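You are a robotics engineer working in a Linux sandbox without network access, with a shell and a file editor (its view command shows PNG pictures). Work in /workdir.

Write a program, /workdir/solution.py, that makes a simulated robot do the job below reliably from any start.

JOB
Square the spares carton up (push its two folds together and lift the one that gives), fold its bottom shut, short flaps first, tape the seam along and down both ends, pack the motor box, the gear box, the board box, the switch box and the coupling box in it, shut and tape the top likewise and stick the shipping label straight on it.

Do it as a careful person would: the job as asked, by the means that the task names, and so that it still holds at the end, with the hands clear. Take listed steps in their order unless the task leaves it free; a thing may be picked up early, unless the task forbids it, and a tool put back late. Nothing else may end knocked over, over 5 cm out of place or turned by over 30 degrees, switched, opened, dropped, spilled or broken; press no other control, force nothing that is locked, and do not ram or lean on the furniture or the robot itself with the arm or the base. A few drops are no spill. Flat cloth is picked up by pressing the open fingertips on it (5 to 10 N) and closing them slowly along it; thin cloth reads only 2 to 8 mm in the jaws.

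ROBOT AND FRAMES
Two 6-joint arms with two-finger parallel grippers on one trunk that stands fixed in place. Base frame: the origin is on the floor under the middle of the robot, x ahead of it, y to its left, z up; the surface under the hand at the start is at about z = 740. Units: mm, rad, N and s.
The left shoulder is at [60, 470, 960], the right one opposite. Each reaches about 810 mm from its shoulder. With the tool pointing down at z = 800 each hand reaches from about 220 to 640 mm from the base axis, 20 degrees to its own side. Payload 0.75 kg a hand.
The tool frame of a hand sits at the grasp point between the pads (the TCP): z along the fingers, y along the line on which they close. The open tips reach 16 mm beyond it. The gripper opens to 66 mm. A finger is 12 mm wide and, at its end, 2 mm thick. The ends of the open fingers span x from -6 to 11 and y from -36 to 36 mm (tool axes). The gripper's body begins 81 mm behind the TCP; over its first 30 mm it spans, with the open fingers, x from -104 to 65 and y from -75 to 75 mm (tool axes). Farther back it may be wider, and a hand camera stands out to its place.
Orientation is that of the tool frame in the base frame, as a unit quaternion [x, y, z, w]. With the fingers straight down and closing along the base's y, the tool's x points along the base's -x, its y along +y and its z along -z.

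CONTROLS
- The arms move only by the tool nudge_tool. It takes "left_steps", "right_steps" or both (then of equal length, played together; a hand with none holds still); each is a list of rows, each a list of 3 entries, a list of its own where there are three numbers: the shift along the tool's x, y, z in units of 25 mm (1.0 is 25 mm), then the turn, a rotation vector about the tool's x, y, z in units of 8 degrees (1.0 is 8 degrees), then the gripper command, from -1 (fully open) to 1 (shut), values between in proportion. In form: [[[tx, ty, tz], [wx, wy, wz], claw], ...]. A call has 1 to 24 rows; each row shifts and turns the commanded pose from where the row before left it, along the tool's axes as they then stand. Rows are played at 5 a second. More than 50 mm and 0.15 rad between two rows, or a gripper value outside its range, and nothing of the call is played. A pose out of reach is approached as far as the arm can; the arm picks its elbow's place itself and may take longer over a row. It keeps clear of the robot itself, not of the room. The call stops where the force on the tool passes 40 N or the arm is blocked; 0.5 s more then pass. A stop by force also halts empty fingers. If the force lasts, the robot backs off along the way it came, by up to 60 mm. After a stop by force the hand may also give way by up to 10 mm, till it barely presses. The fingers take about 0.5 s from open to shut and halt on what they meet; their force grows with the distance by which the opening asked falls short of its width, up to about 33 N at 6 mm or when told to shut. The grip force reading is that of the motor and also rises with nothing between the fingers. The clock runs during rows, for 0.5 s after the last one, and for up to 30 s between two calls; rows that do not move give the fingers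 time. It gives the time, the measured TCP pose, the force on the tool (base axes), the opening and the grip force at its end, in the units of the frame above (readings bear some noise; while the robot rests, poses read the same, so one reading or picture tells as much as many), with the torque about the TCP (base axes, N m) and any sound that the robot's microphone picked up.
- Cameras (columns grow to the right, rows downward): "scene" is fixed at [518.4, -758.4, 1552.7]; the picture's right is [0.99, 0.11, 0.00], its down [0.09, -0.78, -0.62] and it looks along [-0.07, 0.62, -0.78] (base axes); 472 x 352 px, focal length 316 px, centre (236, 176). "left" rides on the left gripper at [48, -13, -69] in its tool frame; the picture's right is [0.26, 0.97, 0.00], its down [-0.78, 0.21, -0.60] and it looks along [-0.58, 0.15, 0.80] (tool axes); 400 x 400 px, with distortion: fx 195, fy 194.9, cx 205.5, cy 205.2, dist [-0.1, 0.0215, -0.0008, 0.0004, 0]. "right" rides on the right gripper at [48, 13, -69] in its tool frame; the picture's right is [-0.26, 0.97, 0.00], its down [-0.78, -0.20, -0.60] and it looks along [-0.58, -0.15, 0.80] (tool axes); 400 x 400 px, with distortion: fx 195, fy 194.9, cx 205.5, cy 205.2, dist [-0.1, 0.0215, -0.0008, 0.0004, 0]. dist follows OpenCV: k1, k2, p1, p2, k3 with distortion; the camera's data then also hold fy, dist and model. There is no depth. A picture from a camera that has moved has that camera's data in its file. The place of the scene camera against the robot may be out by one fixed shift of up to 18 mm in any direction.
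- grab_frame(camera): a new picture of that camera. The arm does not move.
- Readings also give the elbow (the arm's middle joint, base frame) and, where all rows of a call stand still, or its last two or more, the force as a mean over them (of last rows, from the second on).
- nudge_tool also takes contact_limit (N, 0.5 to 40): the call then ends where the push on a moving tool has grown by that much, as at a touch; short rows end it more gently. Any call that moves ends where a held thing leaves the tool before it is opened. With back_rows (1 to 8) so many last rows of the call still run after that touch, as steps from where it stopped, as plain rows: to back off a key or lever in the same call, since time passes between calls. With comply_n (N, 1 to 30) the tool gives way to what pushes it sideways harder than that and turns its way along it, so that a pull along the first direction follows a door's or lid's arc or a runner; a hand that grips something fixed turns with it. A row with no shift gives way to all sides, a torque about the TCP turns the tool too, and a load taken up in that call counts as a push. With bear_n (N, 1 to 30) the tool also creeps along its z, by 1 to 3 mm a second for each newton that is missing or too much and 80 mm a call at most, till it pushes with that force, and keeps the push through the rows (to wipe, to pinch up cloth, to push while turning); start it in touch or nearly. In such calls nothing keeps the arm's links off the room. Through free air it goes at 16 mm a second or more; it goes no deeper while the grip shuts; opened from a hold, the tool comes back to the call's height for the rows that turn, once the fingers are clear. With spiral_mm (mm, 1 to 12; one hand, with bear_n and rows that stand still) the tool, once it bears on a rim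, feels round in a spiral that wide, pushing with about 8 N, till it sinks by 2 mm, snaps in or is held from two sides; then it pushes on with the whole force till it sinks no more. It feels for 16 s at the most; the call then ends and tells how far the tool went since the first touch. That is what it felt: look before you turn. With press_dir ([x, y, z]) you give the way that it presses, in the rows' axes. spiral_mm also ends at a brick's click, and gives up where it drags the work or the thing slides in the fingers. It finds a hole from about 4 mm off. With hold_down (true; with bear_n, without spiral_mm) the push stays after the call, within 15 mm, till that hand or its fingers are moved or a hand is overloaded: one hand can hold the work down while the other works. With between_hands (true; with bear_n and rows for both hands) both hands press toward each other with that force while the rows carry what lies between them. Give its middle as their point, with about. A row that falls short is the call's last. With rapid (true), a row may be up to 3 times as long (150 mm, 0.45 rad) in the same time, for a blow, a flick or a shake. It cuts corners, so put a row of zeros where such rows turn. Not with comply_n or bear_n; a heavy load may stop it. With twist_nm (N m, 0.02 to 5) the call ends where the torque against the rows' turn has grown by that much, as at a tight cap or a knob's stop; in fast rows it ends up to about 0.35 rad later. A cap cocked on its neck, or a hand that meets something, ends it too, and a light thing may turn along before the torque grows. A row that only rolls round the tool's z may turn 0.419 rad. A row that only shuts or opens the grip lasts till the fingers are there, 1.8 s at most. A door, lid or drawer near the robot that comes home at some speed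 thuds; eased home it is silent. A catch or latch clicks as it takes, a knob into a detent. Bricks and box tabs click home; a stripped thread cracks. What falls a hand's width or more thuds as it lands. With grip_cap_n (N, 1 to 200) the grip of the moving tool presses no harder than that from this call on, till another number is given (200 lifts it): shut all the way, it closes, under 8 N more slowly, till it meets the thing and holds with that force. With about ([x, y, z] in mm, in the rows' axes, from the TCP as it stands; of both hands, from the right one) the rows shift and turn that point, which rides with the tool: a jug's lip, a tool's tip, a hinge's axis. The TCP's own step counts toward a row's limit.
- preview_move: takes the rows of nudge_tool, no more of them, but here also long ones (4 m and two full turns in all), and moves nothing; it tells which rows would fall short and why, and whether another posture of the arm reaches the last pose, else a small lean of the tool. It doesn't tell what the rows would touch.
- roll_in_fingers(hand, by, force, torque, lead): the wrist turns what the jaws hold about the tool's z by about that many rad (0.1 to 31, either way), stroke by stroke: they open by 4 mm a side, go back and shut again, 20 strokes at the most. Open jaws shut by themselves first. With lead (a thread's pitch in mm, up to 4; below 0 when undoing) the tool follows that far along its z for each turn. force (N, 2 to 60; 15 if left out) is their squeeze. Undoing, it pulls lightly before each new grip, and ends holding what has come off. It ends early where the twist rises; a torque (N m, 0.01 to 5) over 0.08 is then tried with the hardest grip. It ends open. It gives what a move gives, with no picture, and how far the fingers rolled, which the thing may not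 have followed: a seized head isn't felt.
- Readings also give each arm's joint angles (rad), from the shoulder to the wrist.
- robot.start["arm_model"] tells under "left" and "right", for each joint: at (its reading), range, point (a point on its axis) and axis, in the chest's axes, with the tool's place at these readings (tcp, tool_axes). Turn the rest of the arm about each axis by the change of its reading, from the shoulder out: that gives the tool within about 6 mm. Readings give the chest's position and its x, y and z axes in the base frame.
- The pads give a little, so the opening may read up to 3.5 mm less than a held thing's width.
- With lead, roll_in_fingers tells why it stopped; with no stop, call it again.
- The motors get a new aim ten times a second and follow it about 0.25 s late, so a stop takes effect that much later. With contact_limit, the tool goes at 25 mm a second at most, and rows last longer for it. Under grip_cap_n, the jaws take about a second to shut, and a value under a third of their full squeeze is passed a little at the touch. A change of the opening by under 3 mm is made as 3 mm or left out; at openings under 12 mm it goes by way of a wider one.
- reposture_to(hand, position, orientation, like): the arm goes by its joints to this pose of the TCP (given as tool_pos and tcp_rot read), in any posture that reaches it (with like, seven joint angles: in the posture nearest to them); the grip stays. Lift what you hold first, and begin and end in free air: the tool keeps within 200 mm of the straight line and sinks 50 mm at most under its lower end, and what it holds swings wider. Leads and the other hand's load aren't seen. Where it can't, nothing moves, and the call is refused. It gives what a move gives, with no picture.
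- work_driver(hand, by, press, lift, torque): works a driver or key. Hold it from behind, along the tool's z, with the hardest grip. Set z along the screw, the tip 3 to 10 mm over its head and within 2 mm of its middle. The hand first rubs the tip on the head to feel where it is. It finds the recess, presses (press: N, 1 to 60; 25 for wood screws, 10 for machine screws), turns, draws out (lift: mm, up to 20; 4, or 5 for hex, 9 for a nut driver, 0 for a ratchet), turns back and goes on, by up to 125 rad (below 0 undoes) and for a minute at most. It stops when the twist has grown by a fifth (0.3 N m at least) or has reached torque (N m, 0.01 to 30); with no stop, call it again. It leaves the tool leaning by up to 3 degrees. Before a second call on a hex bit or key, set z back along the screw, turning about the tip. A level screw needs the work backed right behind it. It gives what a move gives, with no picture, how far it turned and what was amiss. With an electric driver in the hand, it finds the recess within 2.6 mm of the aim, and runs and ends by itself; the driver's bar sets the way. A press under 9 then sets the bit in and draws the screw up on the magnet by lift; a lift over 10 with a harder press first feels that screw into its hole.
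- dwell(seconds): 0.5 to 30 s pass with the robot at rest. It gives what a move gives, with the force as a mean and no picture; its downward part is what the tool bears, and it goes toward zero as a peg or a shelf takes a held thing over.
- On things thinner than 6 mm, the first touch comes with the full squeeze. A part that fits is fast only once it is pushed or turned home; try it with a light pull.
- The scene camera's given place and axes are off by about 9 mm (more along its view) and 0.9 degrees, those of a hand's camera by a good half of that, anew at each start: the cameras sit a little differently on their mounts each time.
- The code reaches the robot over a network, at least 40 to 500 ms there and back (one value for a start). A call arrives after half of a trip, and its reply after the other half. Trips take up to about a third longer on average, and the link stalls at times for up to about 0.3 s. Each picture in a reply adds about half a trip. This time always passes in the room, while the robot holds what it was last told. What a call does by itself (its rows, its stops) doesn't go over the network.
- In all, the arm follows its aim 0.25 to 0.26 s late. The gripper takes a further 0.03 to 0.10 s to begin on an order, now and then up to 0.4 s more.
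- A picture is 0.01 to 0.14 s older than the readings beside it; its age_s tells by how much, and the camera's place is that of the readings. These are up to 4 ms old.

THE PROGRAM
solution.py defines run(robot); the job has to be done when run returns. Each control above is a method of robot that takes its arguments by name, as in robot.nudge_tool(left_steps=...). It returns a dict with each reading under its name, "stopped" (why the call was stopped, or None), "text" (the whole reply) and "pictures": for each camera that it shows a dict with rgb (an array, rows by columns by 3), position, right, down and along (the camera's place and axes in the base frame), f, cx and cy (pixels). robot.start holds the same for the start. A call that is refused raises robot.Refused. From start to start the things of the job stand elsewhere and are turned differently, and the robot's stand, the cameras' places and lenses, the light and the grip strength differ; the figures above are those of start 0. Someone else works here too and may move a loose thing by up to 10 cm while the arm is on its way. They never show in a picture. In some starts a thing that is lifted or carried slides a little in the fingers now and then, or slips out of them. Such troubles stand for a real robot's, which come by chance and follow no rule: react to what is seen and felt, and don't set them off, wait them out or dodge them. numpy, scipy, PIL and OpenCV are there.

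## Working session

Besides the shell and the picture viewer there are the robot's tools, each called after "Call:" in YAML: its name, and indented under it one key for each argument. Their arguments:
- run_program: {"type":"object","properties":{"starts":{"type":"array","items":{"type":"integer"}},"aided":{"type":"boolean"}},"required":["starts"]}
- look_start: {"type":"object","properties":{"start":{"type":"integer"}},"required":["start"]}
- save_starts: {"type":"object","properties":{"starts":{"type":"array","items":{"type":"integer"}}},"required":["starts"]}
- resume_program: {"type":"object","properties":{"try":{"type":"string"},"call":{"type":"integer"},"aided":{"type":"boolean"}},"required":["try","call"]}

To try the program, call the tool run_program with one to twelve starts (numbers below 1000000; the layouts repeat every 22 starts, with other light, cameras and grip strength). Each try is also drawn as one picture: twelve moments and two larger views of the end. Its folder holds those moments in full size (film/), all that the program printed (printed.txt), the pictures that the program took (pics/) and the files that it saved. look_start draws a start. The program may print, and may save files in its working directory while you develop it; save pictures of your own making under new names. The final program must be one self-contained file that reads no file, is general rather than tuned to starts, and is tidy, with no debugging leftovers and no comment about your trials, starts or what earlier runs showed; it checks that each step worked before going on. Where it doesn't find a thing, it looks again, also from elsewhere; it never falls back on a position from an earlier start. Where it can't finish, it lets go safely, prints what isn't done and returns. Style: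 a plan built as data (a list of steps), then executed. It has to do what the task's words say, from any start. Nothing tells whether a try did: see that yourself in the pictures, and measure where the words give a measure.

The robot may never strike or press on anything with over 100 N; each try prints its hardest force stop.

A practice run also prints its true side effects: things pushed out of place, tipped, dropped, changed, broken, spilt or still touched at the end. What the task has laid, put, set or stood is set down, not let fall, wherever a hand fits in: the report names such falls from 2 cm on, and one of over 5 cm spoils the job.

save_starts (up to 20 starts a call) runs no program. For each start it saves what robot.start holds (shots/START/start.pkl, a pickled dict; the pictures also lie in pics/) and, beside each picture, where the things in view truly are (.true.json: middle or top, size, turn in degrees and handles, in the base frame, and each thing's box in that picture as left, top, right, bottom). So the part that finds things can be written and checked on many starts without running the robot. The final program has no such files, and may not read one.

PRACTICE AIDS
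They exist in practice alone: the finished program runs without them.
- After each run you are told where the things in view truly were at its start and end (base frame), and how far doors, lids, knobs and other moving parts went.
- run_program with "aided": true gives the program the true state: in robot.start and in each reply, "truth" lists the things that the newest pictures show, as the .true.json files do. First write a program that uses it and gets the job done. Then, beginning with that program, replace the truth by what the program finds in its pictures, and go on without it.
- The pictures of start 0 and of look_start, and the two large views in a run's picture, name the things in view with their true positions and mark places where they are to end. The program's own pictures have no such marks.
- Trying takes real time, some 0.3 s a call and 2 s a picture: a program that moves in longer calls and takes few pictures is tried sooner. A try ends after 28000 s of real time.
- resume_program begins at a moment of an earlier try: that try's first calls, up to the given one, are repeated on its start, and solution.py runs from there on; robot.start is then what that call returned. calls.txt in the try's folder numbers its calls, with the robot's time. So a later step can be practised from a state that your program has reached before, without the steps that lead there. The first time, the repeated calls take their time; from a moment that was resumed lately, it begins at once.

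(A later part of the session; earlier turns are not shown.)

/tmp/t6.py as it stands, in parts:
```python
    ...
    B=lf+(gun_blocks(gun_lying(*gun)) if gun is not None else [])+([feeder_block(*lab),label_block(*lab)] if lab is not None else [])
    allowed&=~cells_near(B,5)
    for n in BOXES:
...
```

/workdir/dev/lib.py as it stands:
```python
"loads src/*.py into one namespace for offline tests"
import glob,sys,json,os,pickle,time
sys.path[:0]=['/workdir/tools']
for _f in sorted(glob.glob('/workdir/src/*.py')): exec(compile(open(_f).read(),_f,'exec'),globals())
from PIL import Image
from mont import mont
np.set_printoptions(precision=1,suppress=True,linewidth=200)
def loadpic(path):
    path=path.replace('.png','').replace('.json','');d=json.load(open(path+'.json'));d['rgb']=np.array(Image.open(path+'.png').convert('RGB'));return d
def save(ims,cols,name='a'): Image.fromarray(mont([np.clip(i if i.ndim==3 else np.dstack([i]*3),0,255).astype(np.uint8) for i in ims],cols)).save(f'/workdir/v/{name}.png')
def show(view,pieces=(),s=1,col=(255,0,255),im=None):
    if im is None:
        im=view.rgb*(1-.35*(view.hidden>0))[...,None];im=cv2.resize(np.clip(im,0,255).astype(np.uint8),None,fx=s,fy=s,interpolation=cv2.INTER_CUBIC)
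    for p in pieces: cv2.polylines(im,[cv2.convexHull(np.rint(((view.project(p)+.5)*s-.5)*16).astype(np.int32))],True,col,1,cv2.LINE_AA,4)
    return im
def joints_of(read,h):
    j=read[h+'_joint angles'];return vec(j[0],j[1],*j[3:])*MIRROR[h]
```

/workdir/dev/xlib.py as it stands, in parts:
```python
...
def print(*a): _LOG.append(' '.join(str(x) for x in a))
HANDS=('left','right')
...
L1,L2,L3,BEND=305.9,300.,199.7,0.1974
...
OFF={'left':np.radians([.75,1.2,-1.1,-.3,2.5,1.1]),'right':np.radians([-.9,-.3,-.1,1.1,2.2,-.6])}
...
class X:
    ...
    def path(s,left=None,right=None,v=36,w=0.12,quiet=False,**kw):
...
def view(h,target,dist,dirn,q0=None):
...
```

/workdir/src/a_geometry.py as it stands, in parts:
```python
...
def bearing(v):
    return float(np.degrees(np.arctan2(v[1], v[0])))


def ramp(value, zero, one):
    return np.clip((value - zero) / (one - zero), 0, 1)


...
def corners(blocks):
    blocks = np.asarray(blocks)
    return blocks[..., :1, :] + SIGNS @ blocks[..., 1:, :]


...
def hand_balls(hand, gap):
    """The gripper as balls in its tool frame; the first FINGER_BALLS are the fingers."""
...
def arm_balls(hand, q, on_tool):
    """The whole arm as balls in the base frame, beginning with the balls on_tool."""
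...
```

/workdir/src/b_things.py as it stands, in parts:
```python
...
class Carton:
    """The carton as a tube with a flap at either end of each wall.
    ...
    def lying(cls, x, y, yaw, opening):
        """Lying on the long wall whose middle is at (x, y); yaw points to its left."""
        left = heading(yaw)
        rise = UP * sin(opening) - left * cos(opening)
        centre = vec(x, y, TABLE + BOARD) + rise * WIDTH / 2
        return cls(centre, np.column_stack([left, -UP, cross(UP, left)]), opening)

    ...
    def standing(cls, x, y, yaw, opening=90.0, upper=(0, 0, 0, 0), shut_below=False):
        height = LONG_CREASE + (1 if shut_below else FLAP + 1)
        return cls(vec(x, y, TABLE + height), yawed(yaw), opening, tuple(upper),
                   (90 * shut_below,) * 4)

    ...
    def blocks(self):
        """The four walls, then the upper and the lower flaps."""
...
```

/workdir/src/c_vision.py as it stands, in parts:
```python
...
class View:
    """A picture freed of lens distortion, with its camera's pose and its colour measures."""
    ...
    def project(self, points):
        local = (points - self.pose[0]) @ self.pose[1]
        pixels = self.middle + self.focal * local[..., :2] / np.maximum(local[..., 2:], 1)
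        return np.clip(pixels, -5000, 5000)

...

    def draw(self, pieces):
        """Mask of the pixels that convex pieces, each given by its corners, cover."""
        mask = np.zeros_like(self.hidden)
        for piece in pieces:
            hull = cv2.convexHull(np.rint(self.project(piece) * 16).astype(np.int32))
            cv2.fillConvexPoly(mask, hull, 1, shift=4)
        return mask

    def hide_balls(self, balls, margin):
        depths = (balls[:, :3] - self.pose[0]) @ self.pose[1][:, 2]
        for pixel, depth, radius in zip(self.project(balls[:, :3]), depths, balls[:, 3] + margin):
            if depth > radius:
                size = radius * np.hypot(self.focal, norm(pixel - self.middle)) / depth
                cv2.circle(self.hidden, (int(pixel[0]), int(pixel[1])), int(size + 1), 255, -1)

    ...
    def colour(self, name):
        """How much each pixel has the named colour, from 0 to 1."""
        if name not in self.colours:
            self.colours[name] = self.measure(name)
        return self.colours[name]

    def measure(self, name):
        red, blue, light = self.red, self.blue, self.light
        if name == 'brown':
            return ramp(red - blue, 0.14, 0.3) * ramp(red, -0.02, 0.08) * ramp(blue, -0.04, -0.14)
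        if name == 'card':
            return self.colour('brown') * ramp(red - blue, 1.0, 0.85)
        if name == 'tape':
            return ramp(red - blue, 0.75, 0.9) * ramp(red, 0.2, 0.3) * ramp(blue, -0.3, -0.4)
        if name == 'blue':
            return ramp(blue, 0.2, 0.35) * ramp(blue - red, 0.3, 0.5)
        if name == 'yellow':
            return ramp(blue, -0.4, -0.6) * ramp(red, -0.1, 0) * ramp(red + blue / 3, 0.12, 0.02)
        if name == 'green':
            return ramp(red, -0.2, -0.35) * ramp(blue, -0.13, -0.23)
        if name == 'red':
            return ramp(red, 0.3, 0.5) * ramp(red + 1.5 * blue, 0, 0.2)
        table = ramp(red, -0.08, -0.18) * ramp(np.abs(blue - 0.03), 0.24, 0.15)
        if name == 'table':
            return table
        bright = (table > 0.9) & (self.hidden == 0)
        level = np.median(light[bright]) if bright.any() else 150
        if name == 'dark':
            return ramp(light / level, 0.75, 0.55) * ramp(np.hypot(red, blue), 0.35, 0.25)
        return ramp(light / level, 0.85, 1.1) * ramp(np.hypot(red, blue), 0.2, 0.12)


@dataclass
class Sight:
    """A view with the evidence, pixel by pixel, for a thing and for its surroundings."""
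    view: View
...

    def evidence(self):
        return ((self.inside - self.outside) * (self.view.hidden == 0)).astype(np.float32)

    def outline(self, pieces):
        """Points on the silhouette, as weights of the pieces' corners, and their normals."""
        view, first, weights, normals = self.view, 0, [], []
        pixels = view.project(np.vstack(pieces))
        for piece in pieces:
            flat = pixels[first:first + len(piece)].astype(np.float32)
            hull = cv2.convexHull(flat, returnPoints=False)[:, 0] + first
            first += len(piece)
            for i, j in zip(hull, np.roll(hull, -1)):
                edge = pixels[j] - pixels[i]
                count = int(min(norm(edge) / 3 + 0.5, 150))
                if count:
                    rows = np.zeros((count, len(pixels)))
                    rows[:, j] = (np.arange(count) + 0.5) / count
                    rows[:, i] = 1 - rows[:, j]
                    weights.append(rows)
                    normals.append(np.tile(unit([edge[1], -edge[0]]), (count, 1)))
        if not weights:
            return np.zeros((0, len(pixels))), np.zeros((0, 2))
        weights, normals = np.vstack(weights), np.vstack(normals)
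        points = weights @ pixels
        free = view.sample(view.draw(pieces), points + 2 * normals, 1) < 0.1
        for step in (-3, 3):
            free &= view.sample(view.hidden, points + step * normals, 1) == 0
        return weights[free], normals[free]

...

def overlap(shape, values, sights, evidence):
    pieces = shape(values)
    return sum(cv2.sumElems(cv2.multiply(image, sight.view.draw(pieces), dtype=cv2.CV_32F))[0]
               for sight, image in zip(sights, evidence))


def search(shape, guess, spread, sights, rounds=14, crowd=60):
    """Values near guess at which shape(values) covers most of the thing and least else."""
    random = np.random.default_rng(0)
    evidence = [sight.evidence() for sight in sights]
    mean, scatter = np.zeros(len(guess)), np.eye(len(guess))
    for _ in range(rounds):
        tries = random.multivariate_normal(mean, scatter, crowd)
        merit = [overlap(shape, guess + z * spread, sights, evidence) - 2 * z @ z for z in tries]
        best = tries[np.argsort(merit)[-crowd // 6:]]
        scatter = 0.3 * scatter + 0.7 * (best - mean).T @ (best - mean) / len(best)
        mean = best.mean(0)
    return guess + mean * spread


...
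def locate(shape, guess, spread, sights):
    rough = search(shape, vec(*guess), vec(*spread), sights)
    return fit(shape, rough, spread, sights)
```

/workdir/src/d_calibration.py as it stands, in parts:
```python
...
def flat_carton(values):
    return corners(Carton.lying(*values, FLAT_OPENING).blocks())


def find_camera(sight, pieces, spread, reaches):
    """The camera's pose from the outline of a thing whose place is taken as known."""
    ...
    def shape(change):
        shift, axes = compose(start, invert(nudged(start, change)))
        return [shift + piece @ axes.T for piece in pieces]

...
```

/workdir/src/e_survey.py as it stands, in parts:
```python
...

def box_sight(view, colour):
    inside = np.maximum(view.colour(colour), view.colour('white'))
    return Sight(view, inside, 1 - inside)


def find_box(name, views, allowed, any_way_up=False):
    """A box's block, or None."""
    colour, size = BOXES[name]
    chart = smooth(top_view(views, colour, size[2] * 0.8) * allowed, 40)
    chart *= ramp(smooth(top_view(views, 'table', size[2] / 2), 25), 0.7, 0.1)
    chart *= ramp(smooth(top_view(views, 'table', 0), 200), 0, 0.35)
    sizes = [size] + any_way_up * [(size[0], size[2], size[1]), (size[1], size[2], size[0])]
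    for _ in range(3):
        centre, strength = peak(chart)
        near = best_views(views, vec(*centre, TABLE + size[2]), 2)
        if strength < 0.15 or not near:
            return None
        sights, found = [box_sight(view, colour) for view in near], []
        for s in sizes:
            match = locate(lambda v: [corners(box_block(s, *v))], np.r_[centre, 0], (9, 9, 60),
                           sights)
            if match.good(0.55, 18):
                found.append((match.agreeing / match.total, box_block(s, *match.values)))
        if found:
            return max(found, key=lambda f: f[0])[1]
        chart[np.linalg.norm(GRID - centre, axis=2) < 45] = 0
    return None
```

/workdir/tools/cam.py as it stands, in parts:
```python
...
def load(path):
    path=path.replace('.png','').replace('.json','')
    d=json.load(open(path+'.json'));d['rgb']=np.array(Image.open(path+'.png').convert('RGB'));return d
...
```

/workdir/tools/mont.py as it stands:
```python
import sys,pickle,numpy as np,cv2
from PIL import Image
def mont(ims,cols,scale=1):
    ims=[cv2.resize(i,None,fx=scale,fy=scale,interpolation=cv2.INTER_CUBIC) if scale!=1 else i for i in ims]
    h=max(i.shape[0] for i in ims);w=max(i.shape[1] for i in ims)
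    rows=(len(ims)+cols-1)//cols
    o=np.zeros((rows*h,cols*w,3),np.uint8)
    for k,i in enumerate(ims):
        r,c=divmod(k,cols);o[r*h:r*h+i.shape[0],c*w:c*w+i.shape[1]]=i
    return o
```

View /workdir/v/a.png

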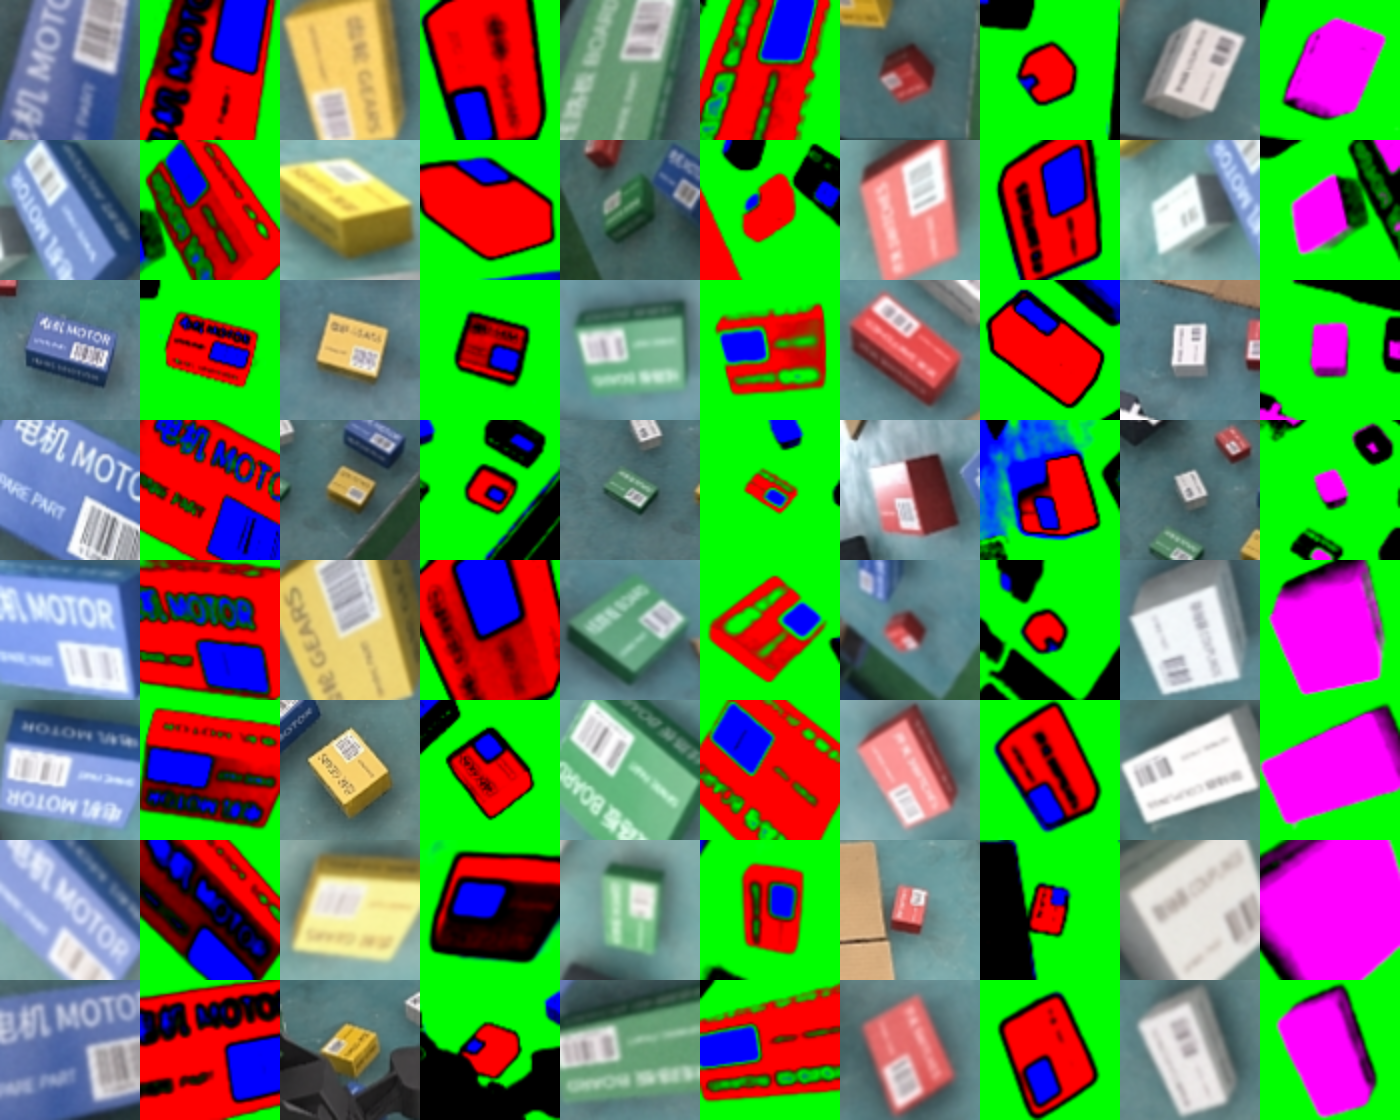

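```bash
cd /workdir && python3 - <<'E'
s=open('src/c_vision.py').read()
old=s[s.index("    def measure(self, name):"):s.index("@dataclass\nclass Sight")]
new='''    def measure(self, name):
        red, blue = self.red, self.blue
        if name == 'brown':
            return ramp(red - blue, 0.14, 0.3) * ramp(red, -0.02, 0.08) * ramp(blue, -0.04, -0.14)
        if name == 'card':
            return self.colour('brown') * ramp(red - blue, 1.0, 0.85)
        if name == 'tape':
            return ramp(red - blue, 0.75, 0.9) * ramp(red, 0.2, 0.3) * ramp(blue, -0.3, -0.4)
        if name == 'yellow':
            return ramp(blue, -0.15, -0.3) * ramp(red, -0.12, -0.04) * ramp(red + blue / 3, 0.07, 0)
        if name == 'red':
            return ramp(red, 0.16, 0.32) * ramp(red + 2 * blue, -0.05, 0.1)
        teal = (red < -0.18) & (np.abs(blue - 0.02) < 0.14) & (self.hidden == 0)
        tint, level = (np.median(blue[teal]), np.median(self.light[teal])) if teal.any() else (0, 150)
        if name == 'table':
            return ramp(red, -0.08, -0.17) * ramp(np.abs(blue - tint), 0.15, 0.08)
        if name == 'blue':
            return ramp(blue - tint, 0.08, 0.17) * ramp(blue - red, 0.2, 0.35)
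        if name == 'green':
            return ramp(blue - tint, -0.07, -0.15) * ramp(red, -0.1, -0.2)
        if name == 'dark':
            return ramp(self.light / level, 0.75, 0.55) * ramp(np.hypot(red, blue), 0.35, 0.25)
        plain = ramp(np.hypot(red, blue), 0.22, 0.12)
        if name == 'pale':
            return plain * ramp(self.light / level, 0.4, 0.55)
        return plain * ramp(self.light / level, 0.85, 1.1)


'''
s=s.replace(old,new)
old=s[s.index("    def draw(self, pieces):"):s.index("    def hide_balls")]
new='''    def stencil(self, pieces):
        """The window that convex pieces, given by their corners, show in, and their mask in it."""
        pixels = self.project(np.vstack(pieces))
        size = self.hidden.shape[::-1]
        low = np.clip(pixels.min(0), 0, np.subtract(size, 1)).astype(int)
        high = np.clip(pixels.max(0) + 2, low + 1, size).astype(int)
        mask = np.zeros((high - low)[::-1], np.uint8)
        pixels, first = np.rint((pixels - low) * 16).astype(np.int32), 0
        for piece in pieces:
            cv2.fillConvexPoly(mask, cv2.convexHull(pixels[first:first + len(piece)]), 1, shift=4)
            first += len(piece)
        return np.s_[low[1]:high[1], low[0]:high[0]], mask

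    def draw(self, pieces):
        picture = np.zeros_like(self.hidden)
        window, mask = self.stencil(pieces)
        picture[window] = mask
        return picture

'''
s=s.replace(old,new)
old=s[s.index("def overlap"):s.index("def search")]
s=s.replace(old,"")
old=s[s.index("    def evidence(self):"):s.index("    def outline")]
s=s.replace(old,'''    def __post_init__(self):
        self.evidence = ((self.inside - self.outside) * (self.view.hidden == 0)).astype(np.float32)

    def cover(self, pieces):
        """Pixels of the thing that the pieces cover, less those of its surroundings."""
        window, mask = self.view.stencil(pieces)
        return float((self.evidence[window] * mask).sum())

''')
s=s.replace("    evidence = [sight.evidence() for sight in sights]\n","")
s=s.replace("        merit = [overlap(shape, guess + z * spread, sights, evidence) - 2 * z @ z for z in tries]\n","        shapes = [shape(guess + z * spread) for z in tries]\n        merit = [sum(sight.cover(pieces) for sight in sights) - 2 * z @ z\n                 for pieces, z in zip(shapes, tries)]\n")
s=s.replace("rounds=14, crowd=60","rounds=12, crowd=48")
open('src/c_vision.py','w').write(s)
s=open('src/e_survey.py').read()
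old=s[s.index("def box_sight"):s.index("def find_box")]
s=s.replace(old,'''def box_sight(view, colour):
    other = np.max([view.colour(name) for name in ('table', 'card', 'blue', 'yellow', 'green', 'red')
                    if name != colour], axis=0)
    inside = np.maximum(view.colour(colour), view.colour('pale') * (1 - other))
    inside = cv2.morphologyEx(inside, cv2.MORPH_CLOSE, np.ones((5, 5)))
    return Sight(view, inside, 1 - inside)


''')
open('src/e_survey.py','w').write(s)
E
sed -i 's/allowed&=~cells_near(B,5)/allowed\&=~cells_near(B,5)\&~cells_near(gun_blocks(gun_lying(*gun)),40)/' /tmp/t6.py; python3 /tmp/t6.py
```

```text
0 f0 [-2.1 20.1  0.4] gun [-5.1 -1.9  1.2] label [ 0.7 -0.2 -0.4] mot [ 2.  1. -0.] gea [ 1.  1. -1.] boa [ 3. -0. -0.] swi [4. 7. 0.] cou [-1.  0.  1.] 1.7s
2 f0 [12.8  7.5 -1.1] gun [0.3 2.  0.8] label [1.4 0.7 0.1] mot [0. 1. 1.] gea [ 2. -1. -1.] boa [ 1. -1.  1.] swi [0. 1. 1.] cou [ 4. -1. -5.] 1.6s
5 f0 [-14.1  -9.6   0.3] gun [0.9 0.1 0.7] label [-1.4  2.3 -0.6] mot [-2. -0.  1.] gea [ 1.  3. -0.] boa [1. 2. 0.] swi [-2. -0. -0.] cou [3. 3. 1.] 1.6s
10 f0 [ -8.4 -40.8  -0. ] gun [-2.   0.9  0.7] label [-1.3  1.   0.3] mot [ 0.  1. -0.] gea [-1. -1.  0.] boa [-1. -3. -2.] swi [ 1.  2. -0.] cou [-2. -1.  1.] 1.6s
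12 f0 [12.3  8.6  0.4] gun [-3.3  1.2  0.6] label [-2.6 -0.  -1.2] mot [-0.  1. -0.] gea [-0.  1.  0.] boa [ 1. -1.  0.] swi [ 0.  2. -0.] cou [-0.  0. -1.] 1.6s
15 f0 [16.4 -1.1  0.3] gun [0.5 2.9 0.4] label [-0.7  1.2 -0.1] mot [0. 0. 1.] gea [ 0.  0. -0.] boa [-1.  1.  0.] swi [1. 1. 1.] cou None 1.8s
16 f0 [ 13.1 -18.4  -0.4] gun [-0.1  2.9  0.4] label [-1.7  2.   0.5] mot [-1.  2.  1.] gea [-2.  2.  1.] boa [ 0.  2. -1.] swi [-0.  1.  0.] cou [-0.  0.  0.] 1.7s
21 f0 [ 9.3  6.4 -0.4] gun [-1.4  0.6  0.1] label [-1.2 -1.8 -1. ] mot [ 0.  1. -1.] gea [ 0. -2. -2.] boa [-0.  1. -1.] swi [ 0.  1. -0.] cou [ 3.  1. -0.] 1.7s
```

View /workdir/v/a.png

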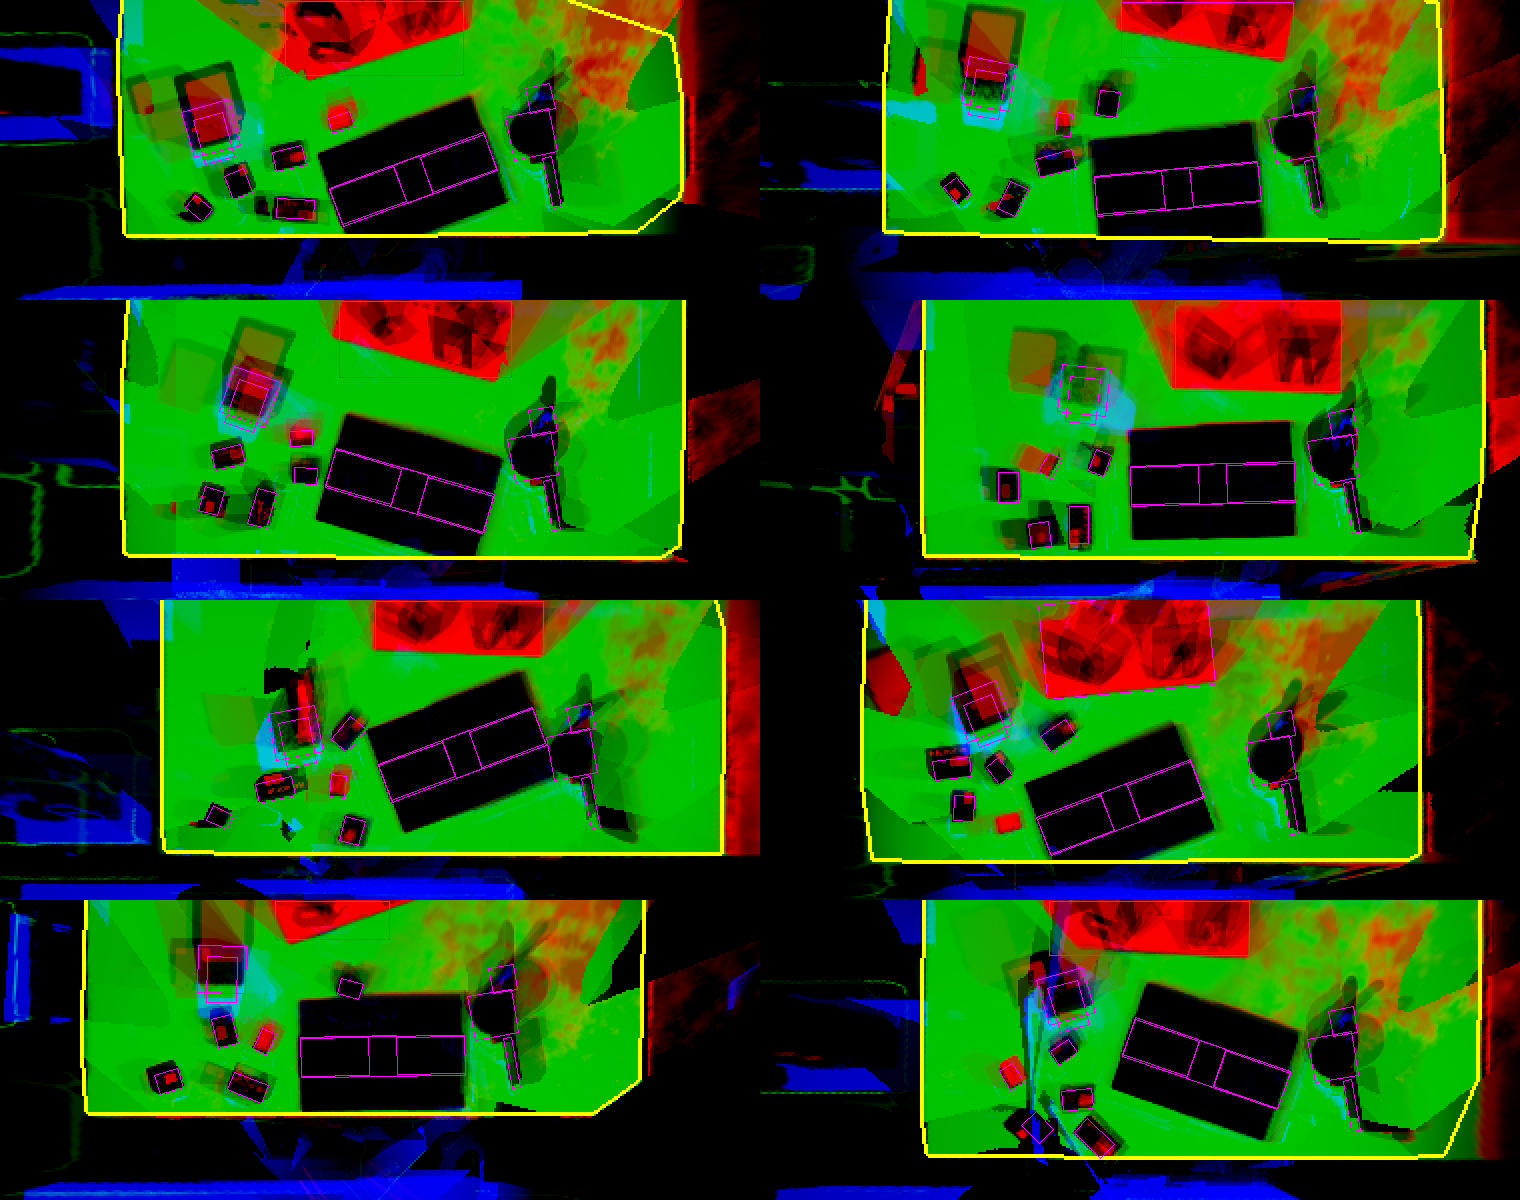

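```bash
cd /workdir && cat > /tmp/t8.py <<'E'
import sys;sys.path[:0]=['/workdir/dev','/tmp']
from lib import *
from xlib import OFF
v0=View(loadpic('shots/1/pics/000_scene'));st=pickle.load(open('shots/1/start.pkl','rb'))
for h in HANDS: v0.hide_balls(arm_balls(h,joints_of(st,h)+OFF[h],hand_balls(h,66)),12)
pose,m=find_camera(Sight.of(v0,'card'),flat_carton(vec(490,-125,90)),SCENE_DOUBT,(10,5,3,2));print(m.values,m.agreeing,m.total)
r=np.random.default_rng(0);ims=[]
for f in 'runs/038_start1/a runs/038_start1/rel runs/044_start1/s3 runs/046_start1/u0 runs/046_start1/u4 runs/046_start1/w runs/048_start1/R3 runs/048_start1/L2 runs/048_start1/z runs/060_start1/z runs/056_start1/s1 runs/035_start1/st'.split():
    p=loadpic(f);v=View(p);v.pose=pose;T={t['name']:t for t in p['truth']}
    for h in HANDS: v.hide_balls(arm_balls(h,joints_of(p['read'],h)+OFF[h],hand_balls(h,p['read'][h+'_finger_gap'])),6)
    g=lambda n,k,d=np.nan:T.get('spares carton '+n,{}).get(k,d)
    op=g('left wall','now');t=time.time()
    if f.endswith('/a'):
        c=T['spares carton'];true=vec(*c['centre'][:2],c['yaw']+180,op);make=lambda v:Carton.lying(*v);sp=vec(20,20,6,8)
    else:
        a,b=vec(*g('left bottom flap','pivot')),vec(*g('right bottom flap','pivot'))
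        true=vec(*((a+b)/2)[:2],bearing(a-b),op,*[g(s+' bottom flap','now',0) for s in SIDES]);make=lambda v:Carton.standing(*v[:4],v[4:]);sp=vec(20,20,6,5,*[12]*4)
    shape=lambda v:corners(make(v).blocks())
    m=locate(shape,true+r.normal(size=len(sp))*sp*.8,sp,[Sight.of(v,'brown')])
    print(f[5:],true.round(0),'err',m.values-true,m.agreeing,m.total,'sd',np.sqrt(np.diag(np.linalg.inv(m.information))),'%.1fs'%(time.time()-t))
    ims.append(show(v,shape(m.values),1.5)[90:440,140:500])
save(ims,4)
E
python3 /tmp/t8.py
```

```text
[ 4.8  3.9 13.5 -0.  -0.   0. ] 237 237
038_start1/a [ 501. -154.   87.  103.] err [-0.7 -1.1  0.   0.7] 161 161 sd [0.3 0.3 0.2 0.9] 0.2s
038_start1/rel [ 454. -101.  140.   78.    1.    0.    0.   -0.] err [ 0.1  0.5  1.  -0.   2.4  0.3  0.1  3.5] 131 131 sd [0.5 0.7 0.5 0.4 0.8 1.  1.5 0.8] 0.2sTraceback (most recent call last):
  File "/tmp/t8.py", line 20, in <module>
    print(f[5:],true.round(0),'err',m.values-true,m.agreeing,m.total,'sd',np.sqrt(np.diag(np.linalg.inv(m.information))),'%.1fs'%(time.time()-t))
                                                                                          ~~~~~~~~~~~~~^^^^^^^^^^^^^^^
    ainv = _umath_linalg.inv(a, signature=signature)
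    raise LinAlgError("Singular matrix")
numpy.linalg.LinAlgError: Singular matrix
```

View /workdir/v/a.png

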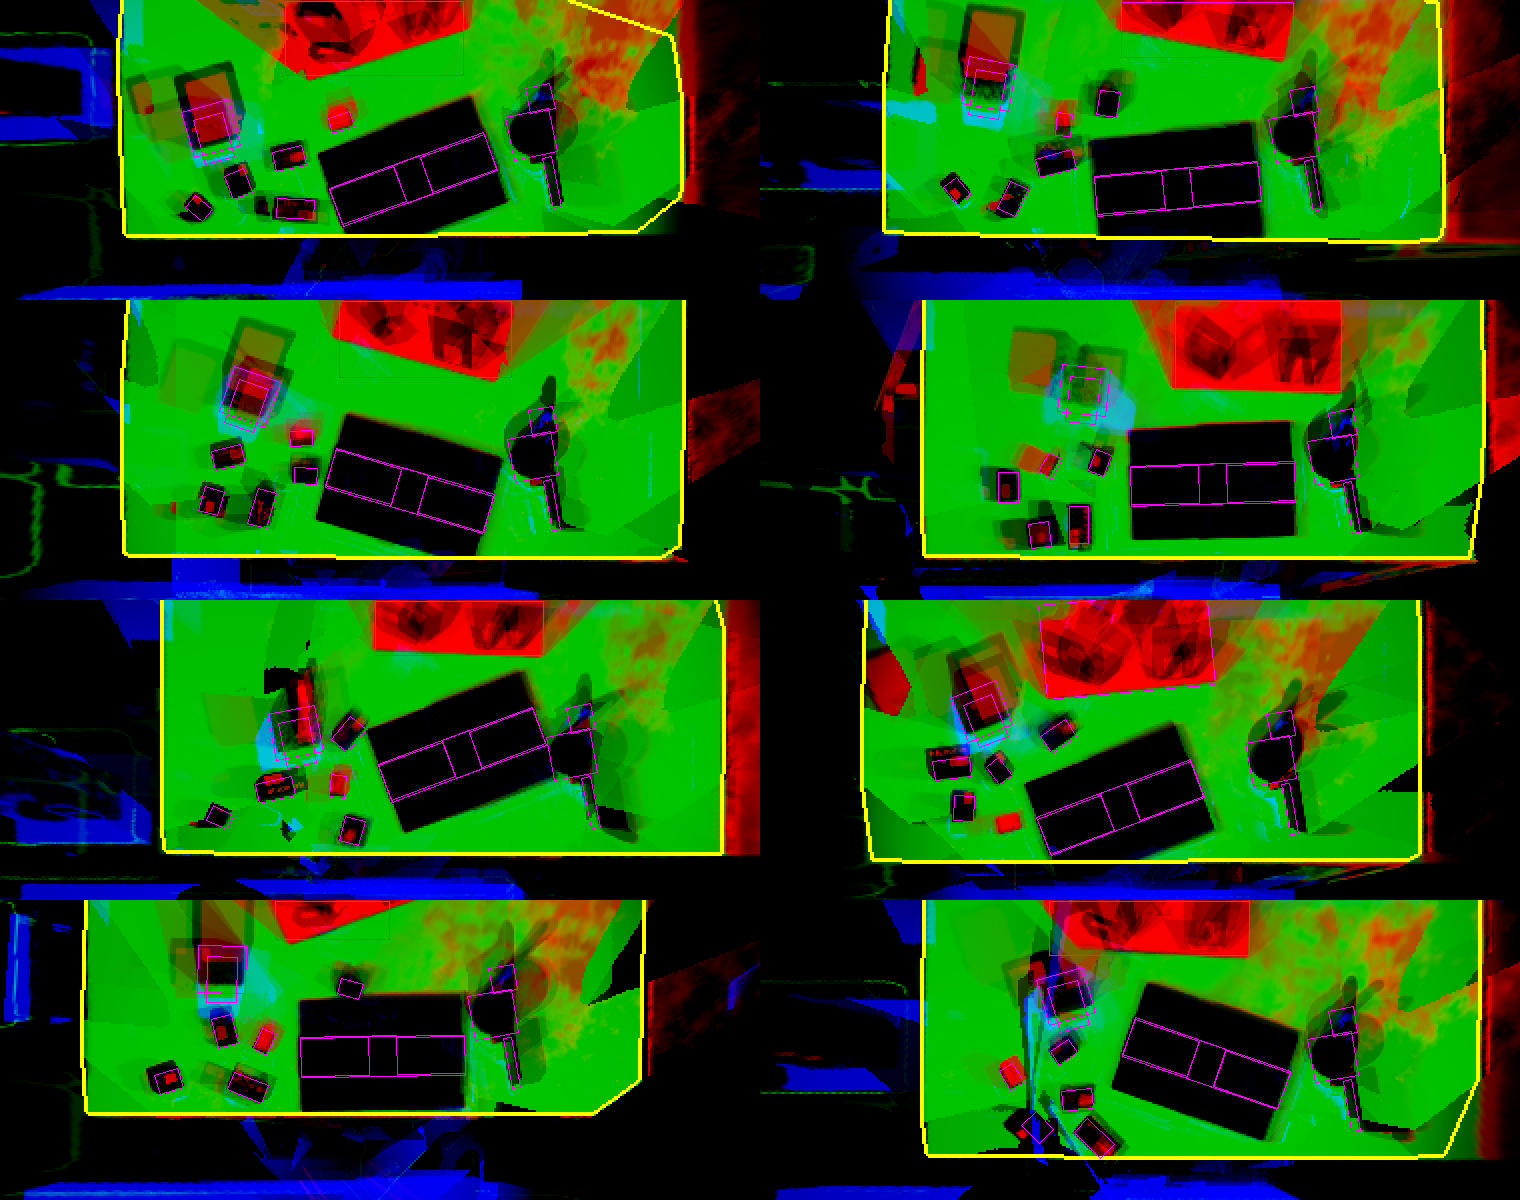

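```bash
cd /workdir && sed -i 's/np.linalg.inv(m.information)/np.linalg.inv(m.information+np.diag(sp**-2))/; s/^    p=loadpic(f);v=View(p)/    if not os.path.exists(f+".json"): continue\n    p=loadpic(f);v=View(p)/' /tmp/t8.py && python3 /tmp/t8.py 2>&1 | tail -14
```

```text
Traceback (most recent call last):
  File "/tmp/t8.py", line 20, in <module>
    m=locate(shape,true+r.normal(size=len(sp))*sp*.8,sp,[Sight.of(v,'brown')])
  File "/workdir/src/c_vision.py", line 221, in locate
    return fit(shape, rough, spread, sights)
  File "/workdir/src/c_vision.py", line 202, in fit
    traces = [sight.trace(shape(guess + z * spread), reach) for sight in sights]
              ~~~~~~~~~~~^^^^^^^^^^^^^^^^^^^^^^^^^^^^^^^^^^
  File "/workdir/src/c_vision.py", line 147, in trace
    weights, normals = self.outline(pieces)
                       ~~~~~~~~~~~~^^^^^^^^
  File "/workdir/src/c_vision.py", line 128, in outline
    count = int(min(norm(edge) / 3 + 0.5, 150))
ValueError: cannot convert float NaN to integer
```

```bash
cd /workdir && sed -i "s/op=g('left wall','now');/op=g('left wall','now',180-g('back wall','now',90));/; s/^    shape=lambda v:corners(make/    if np.isnan(true).any(): print(f,true);continue\n    shape=lambda v:corners(make/" /tmp/t8.py && python3 /tmp/t8.py 2>&1 | tail -14
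```

```text
[ 4.8  3.9 13.5 -0.  -0.   0. ] 237 237
038_start1/a [ 501. -154.   87.  103.] err [-0.7 -1.1  0.   0.7] 161 161 sd [0.3 0.3 0.2 0.9] 0.2s
038_start1/rel [ 454. -101.  140.   78.    1.    0.    0.   -0.] err [ 0.1  0.5  1.  -0.   2.4  0.3  0.1  3.5] 131 131 sd [0.5 0.7 0.5 0.4 0.8 1.  1.5 0.8] 0.2s
044_start1/s3 [ 473. -140.  125.   89.   -1.   22.    0.   -0.] err [-2.6  6.9 -0.3 -1.2  2.1 18.8  3.2 -0. ] 144 155 sd [ 0.3  0.6  0.3  0.4  1.5 12.   1.   1.7] 0.2s
046_start1/u0 [ 476. -147.  126.   88.   44.   78.    0.   -0.] err [ 0.8  0.9  0.4  0.4  5.3  3.7 -1.8  2.6] 146 147 sd [ 0.3  0.5  0.3  0.3 12.  12.  11.5  0.8] 0.2s
046_start1/u4 [ 481. -146.  126.   88.   98.   78.    0.   -0.] err [ -0.4  -1.2   0.2   0.4 -21.5  -3.7  -1.    1.7] 165 167 sd [ 0.3  0.5  0.3  0.3 12.  12.   0.9  0.7] 0.2s
046_start1/w [ 479. -148.  124.   88.   86.   78.   -0.   -0.] err [  0.6  -0.2   0.1   0.5 -32.    9.   -2.5   2.8] 216 220 sd [ 0.3  0.5  0.2  0.3 10.8 12.   0.6  0.5] 0.2s
048_start1/R3 [ 474. -158.  126.   89.   88.   90.   49.   -0.] err [ 0.9  1.3  0.6  0.6 -4.4  6.3 10.8  3.2] 136 137 sd [ 0.3  0.5  0.3  0.3 12.  12.  12.   0.7] 0.2s
048_start1/L2 [ 475. -154.  123.   91.   90.   90.   90.   27.] err [  1.7   1.4  -0.2   1.1  -6.6   1.8 -10.8   1.6] 112 119 sd [ 0.4  0.5  0.3  0.4 12.  12.  12.   0.6] 0.2s
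048_start1/z [ 474. -156.  123.   91.   90.   90.   90.   90.] err [-0.1 -0.  -0.3  0.7 -4.2 -5.2 23.1 17.2] 117 144 sd [ 0.4  0.6  0.3  0.3 12.  12.  12.  11.4] 0.2s
060_start1/z [ 472. -153.  124.   91.   90.   90.   90.   90.] err [-0.3 -1.1 -0.4  0.8 10.9 -3.5 17.2 -0.3] 188 233 sd [ 0.3  0.5  0.3  0.3 10.9 12.  12.   2. ] 0.2s
056_start1/s1 [ 473. -156.  123.   91.   90.   90.   90.   90.] err [ -0.7  -2.2  -0.4   0.8   7.2   6.9  -1.7 -19.3] 170 218 sd [ 0.3  0.5  0.3  0.3 11.1 12.   1.6 11.2] 0.2s
```

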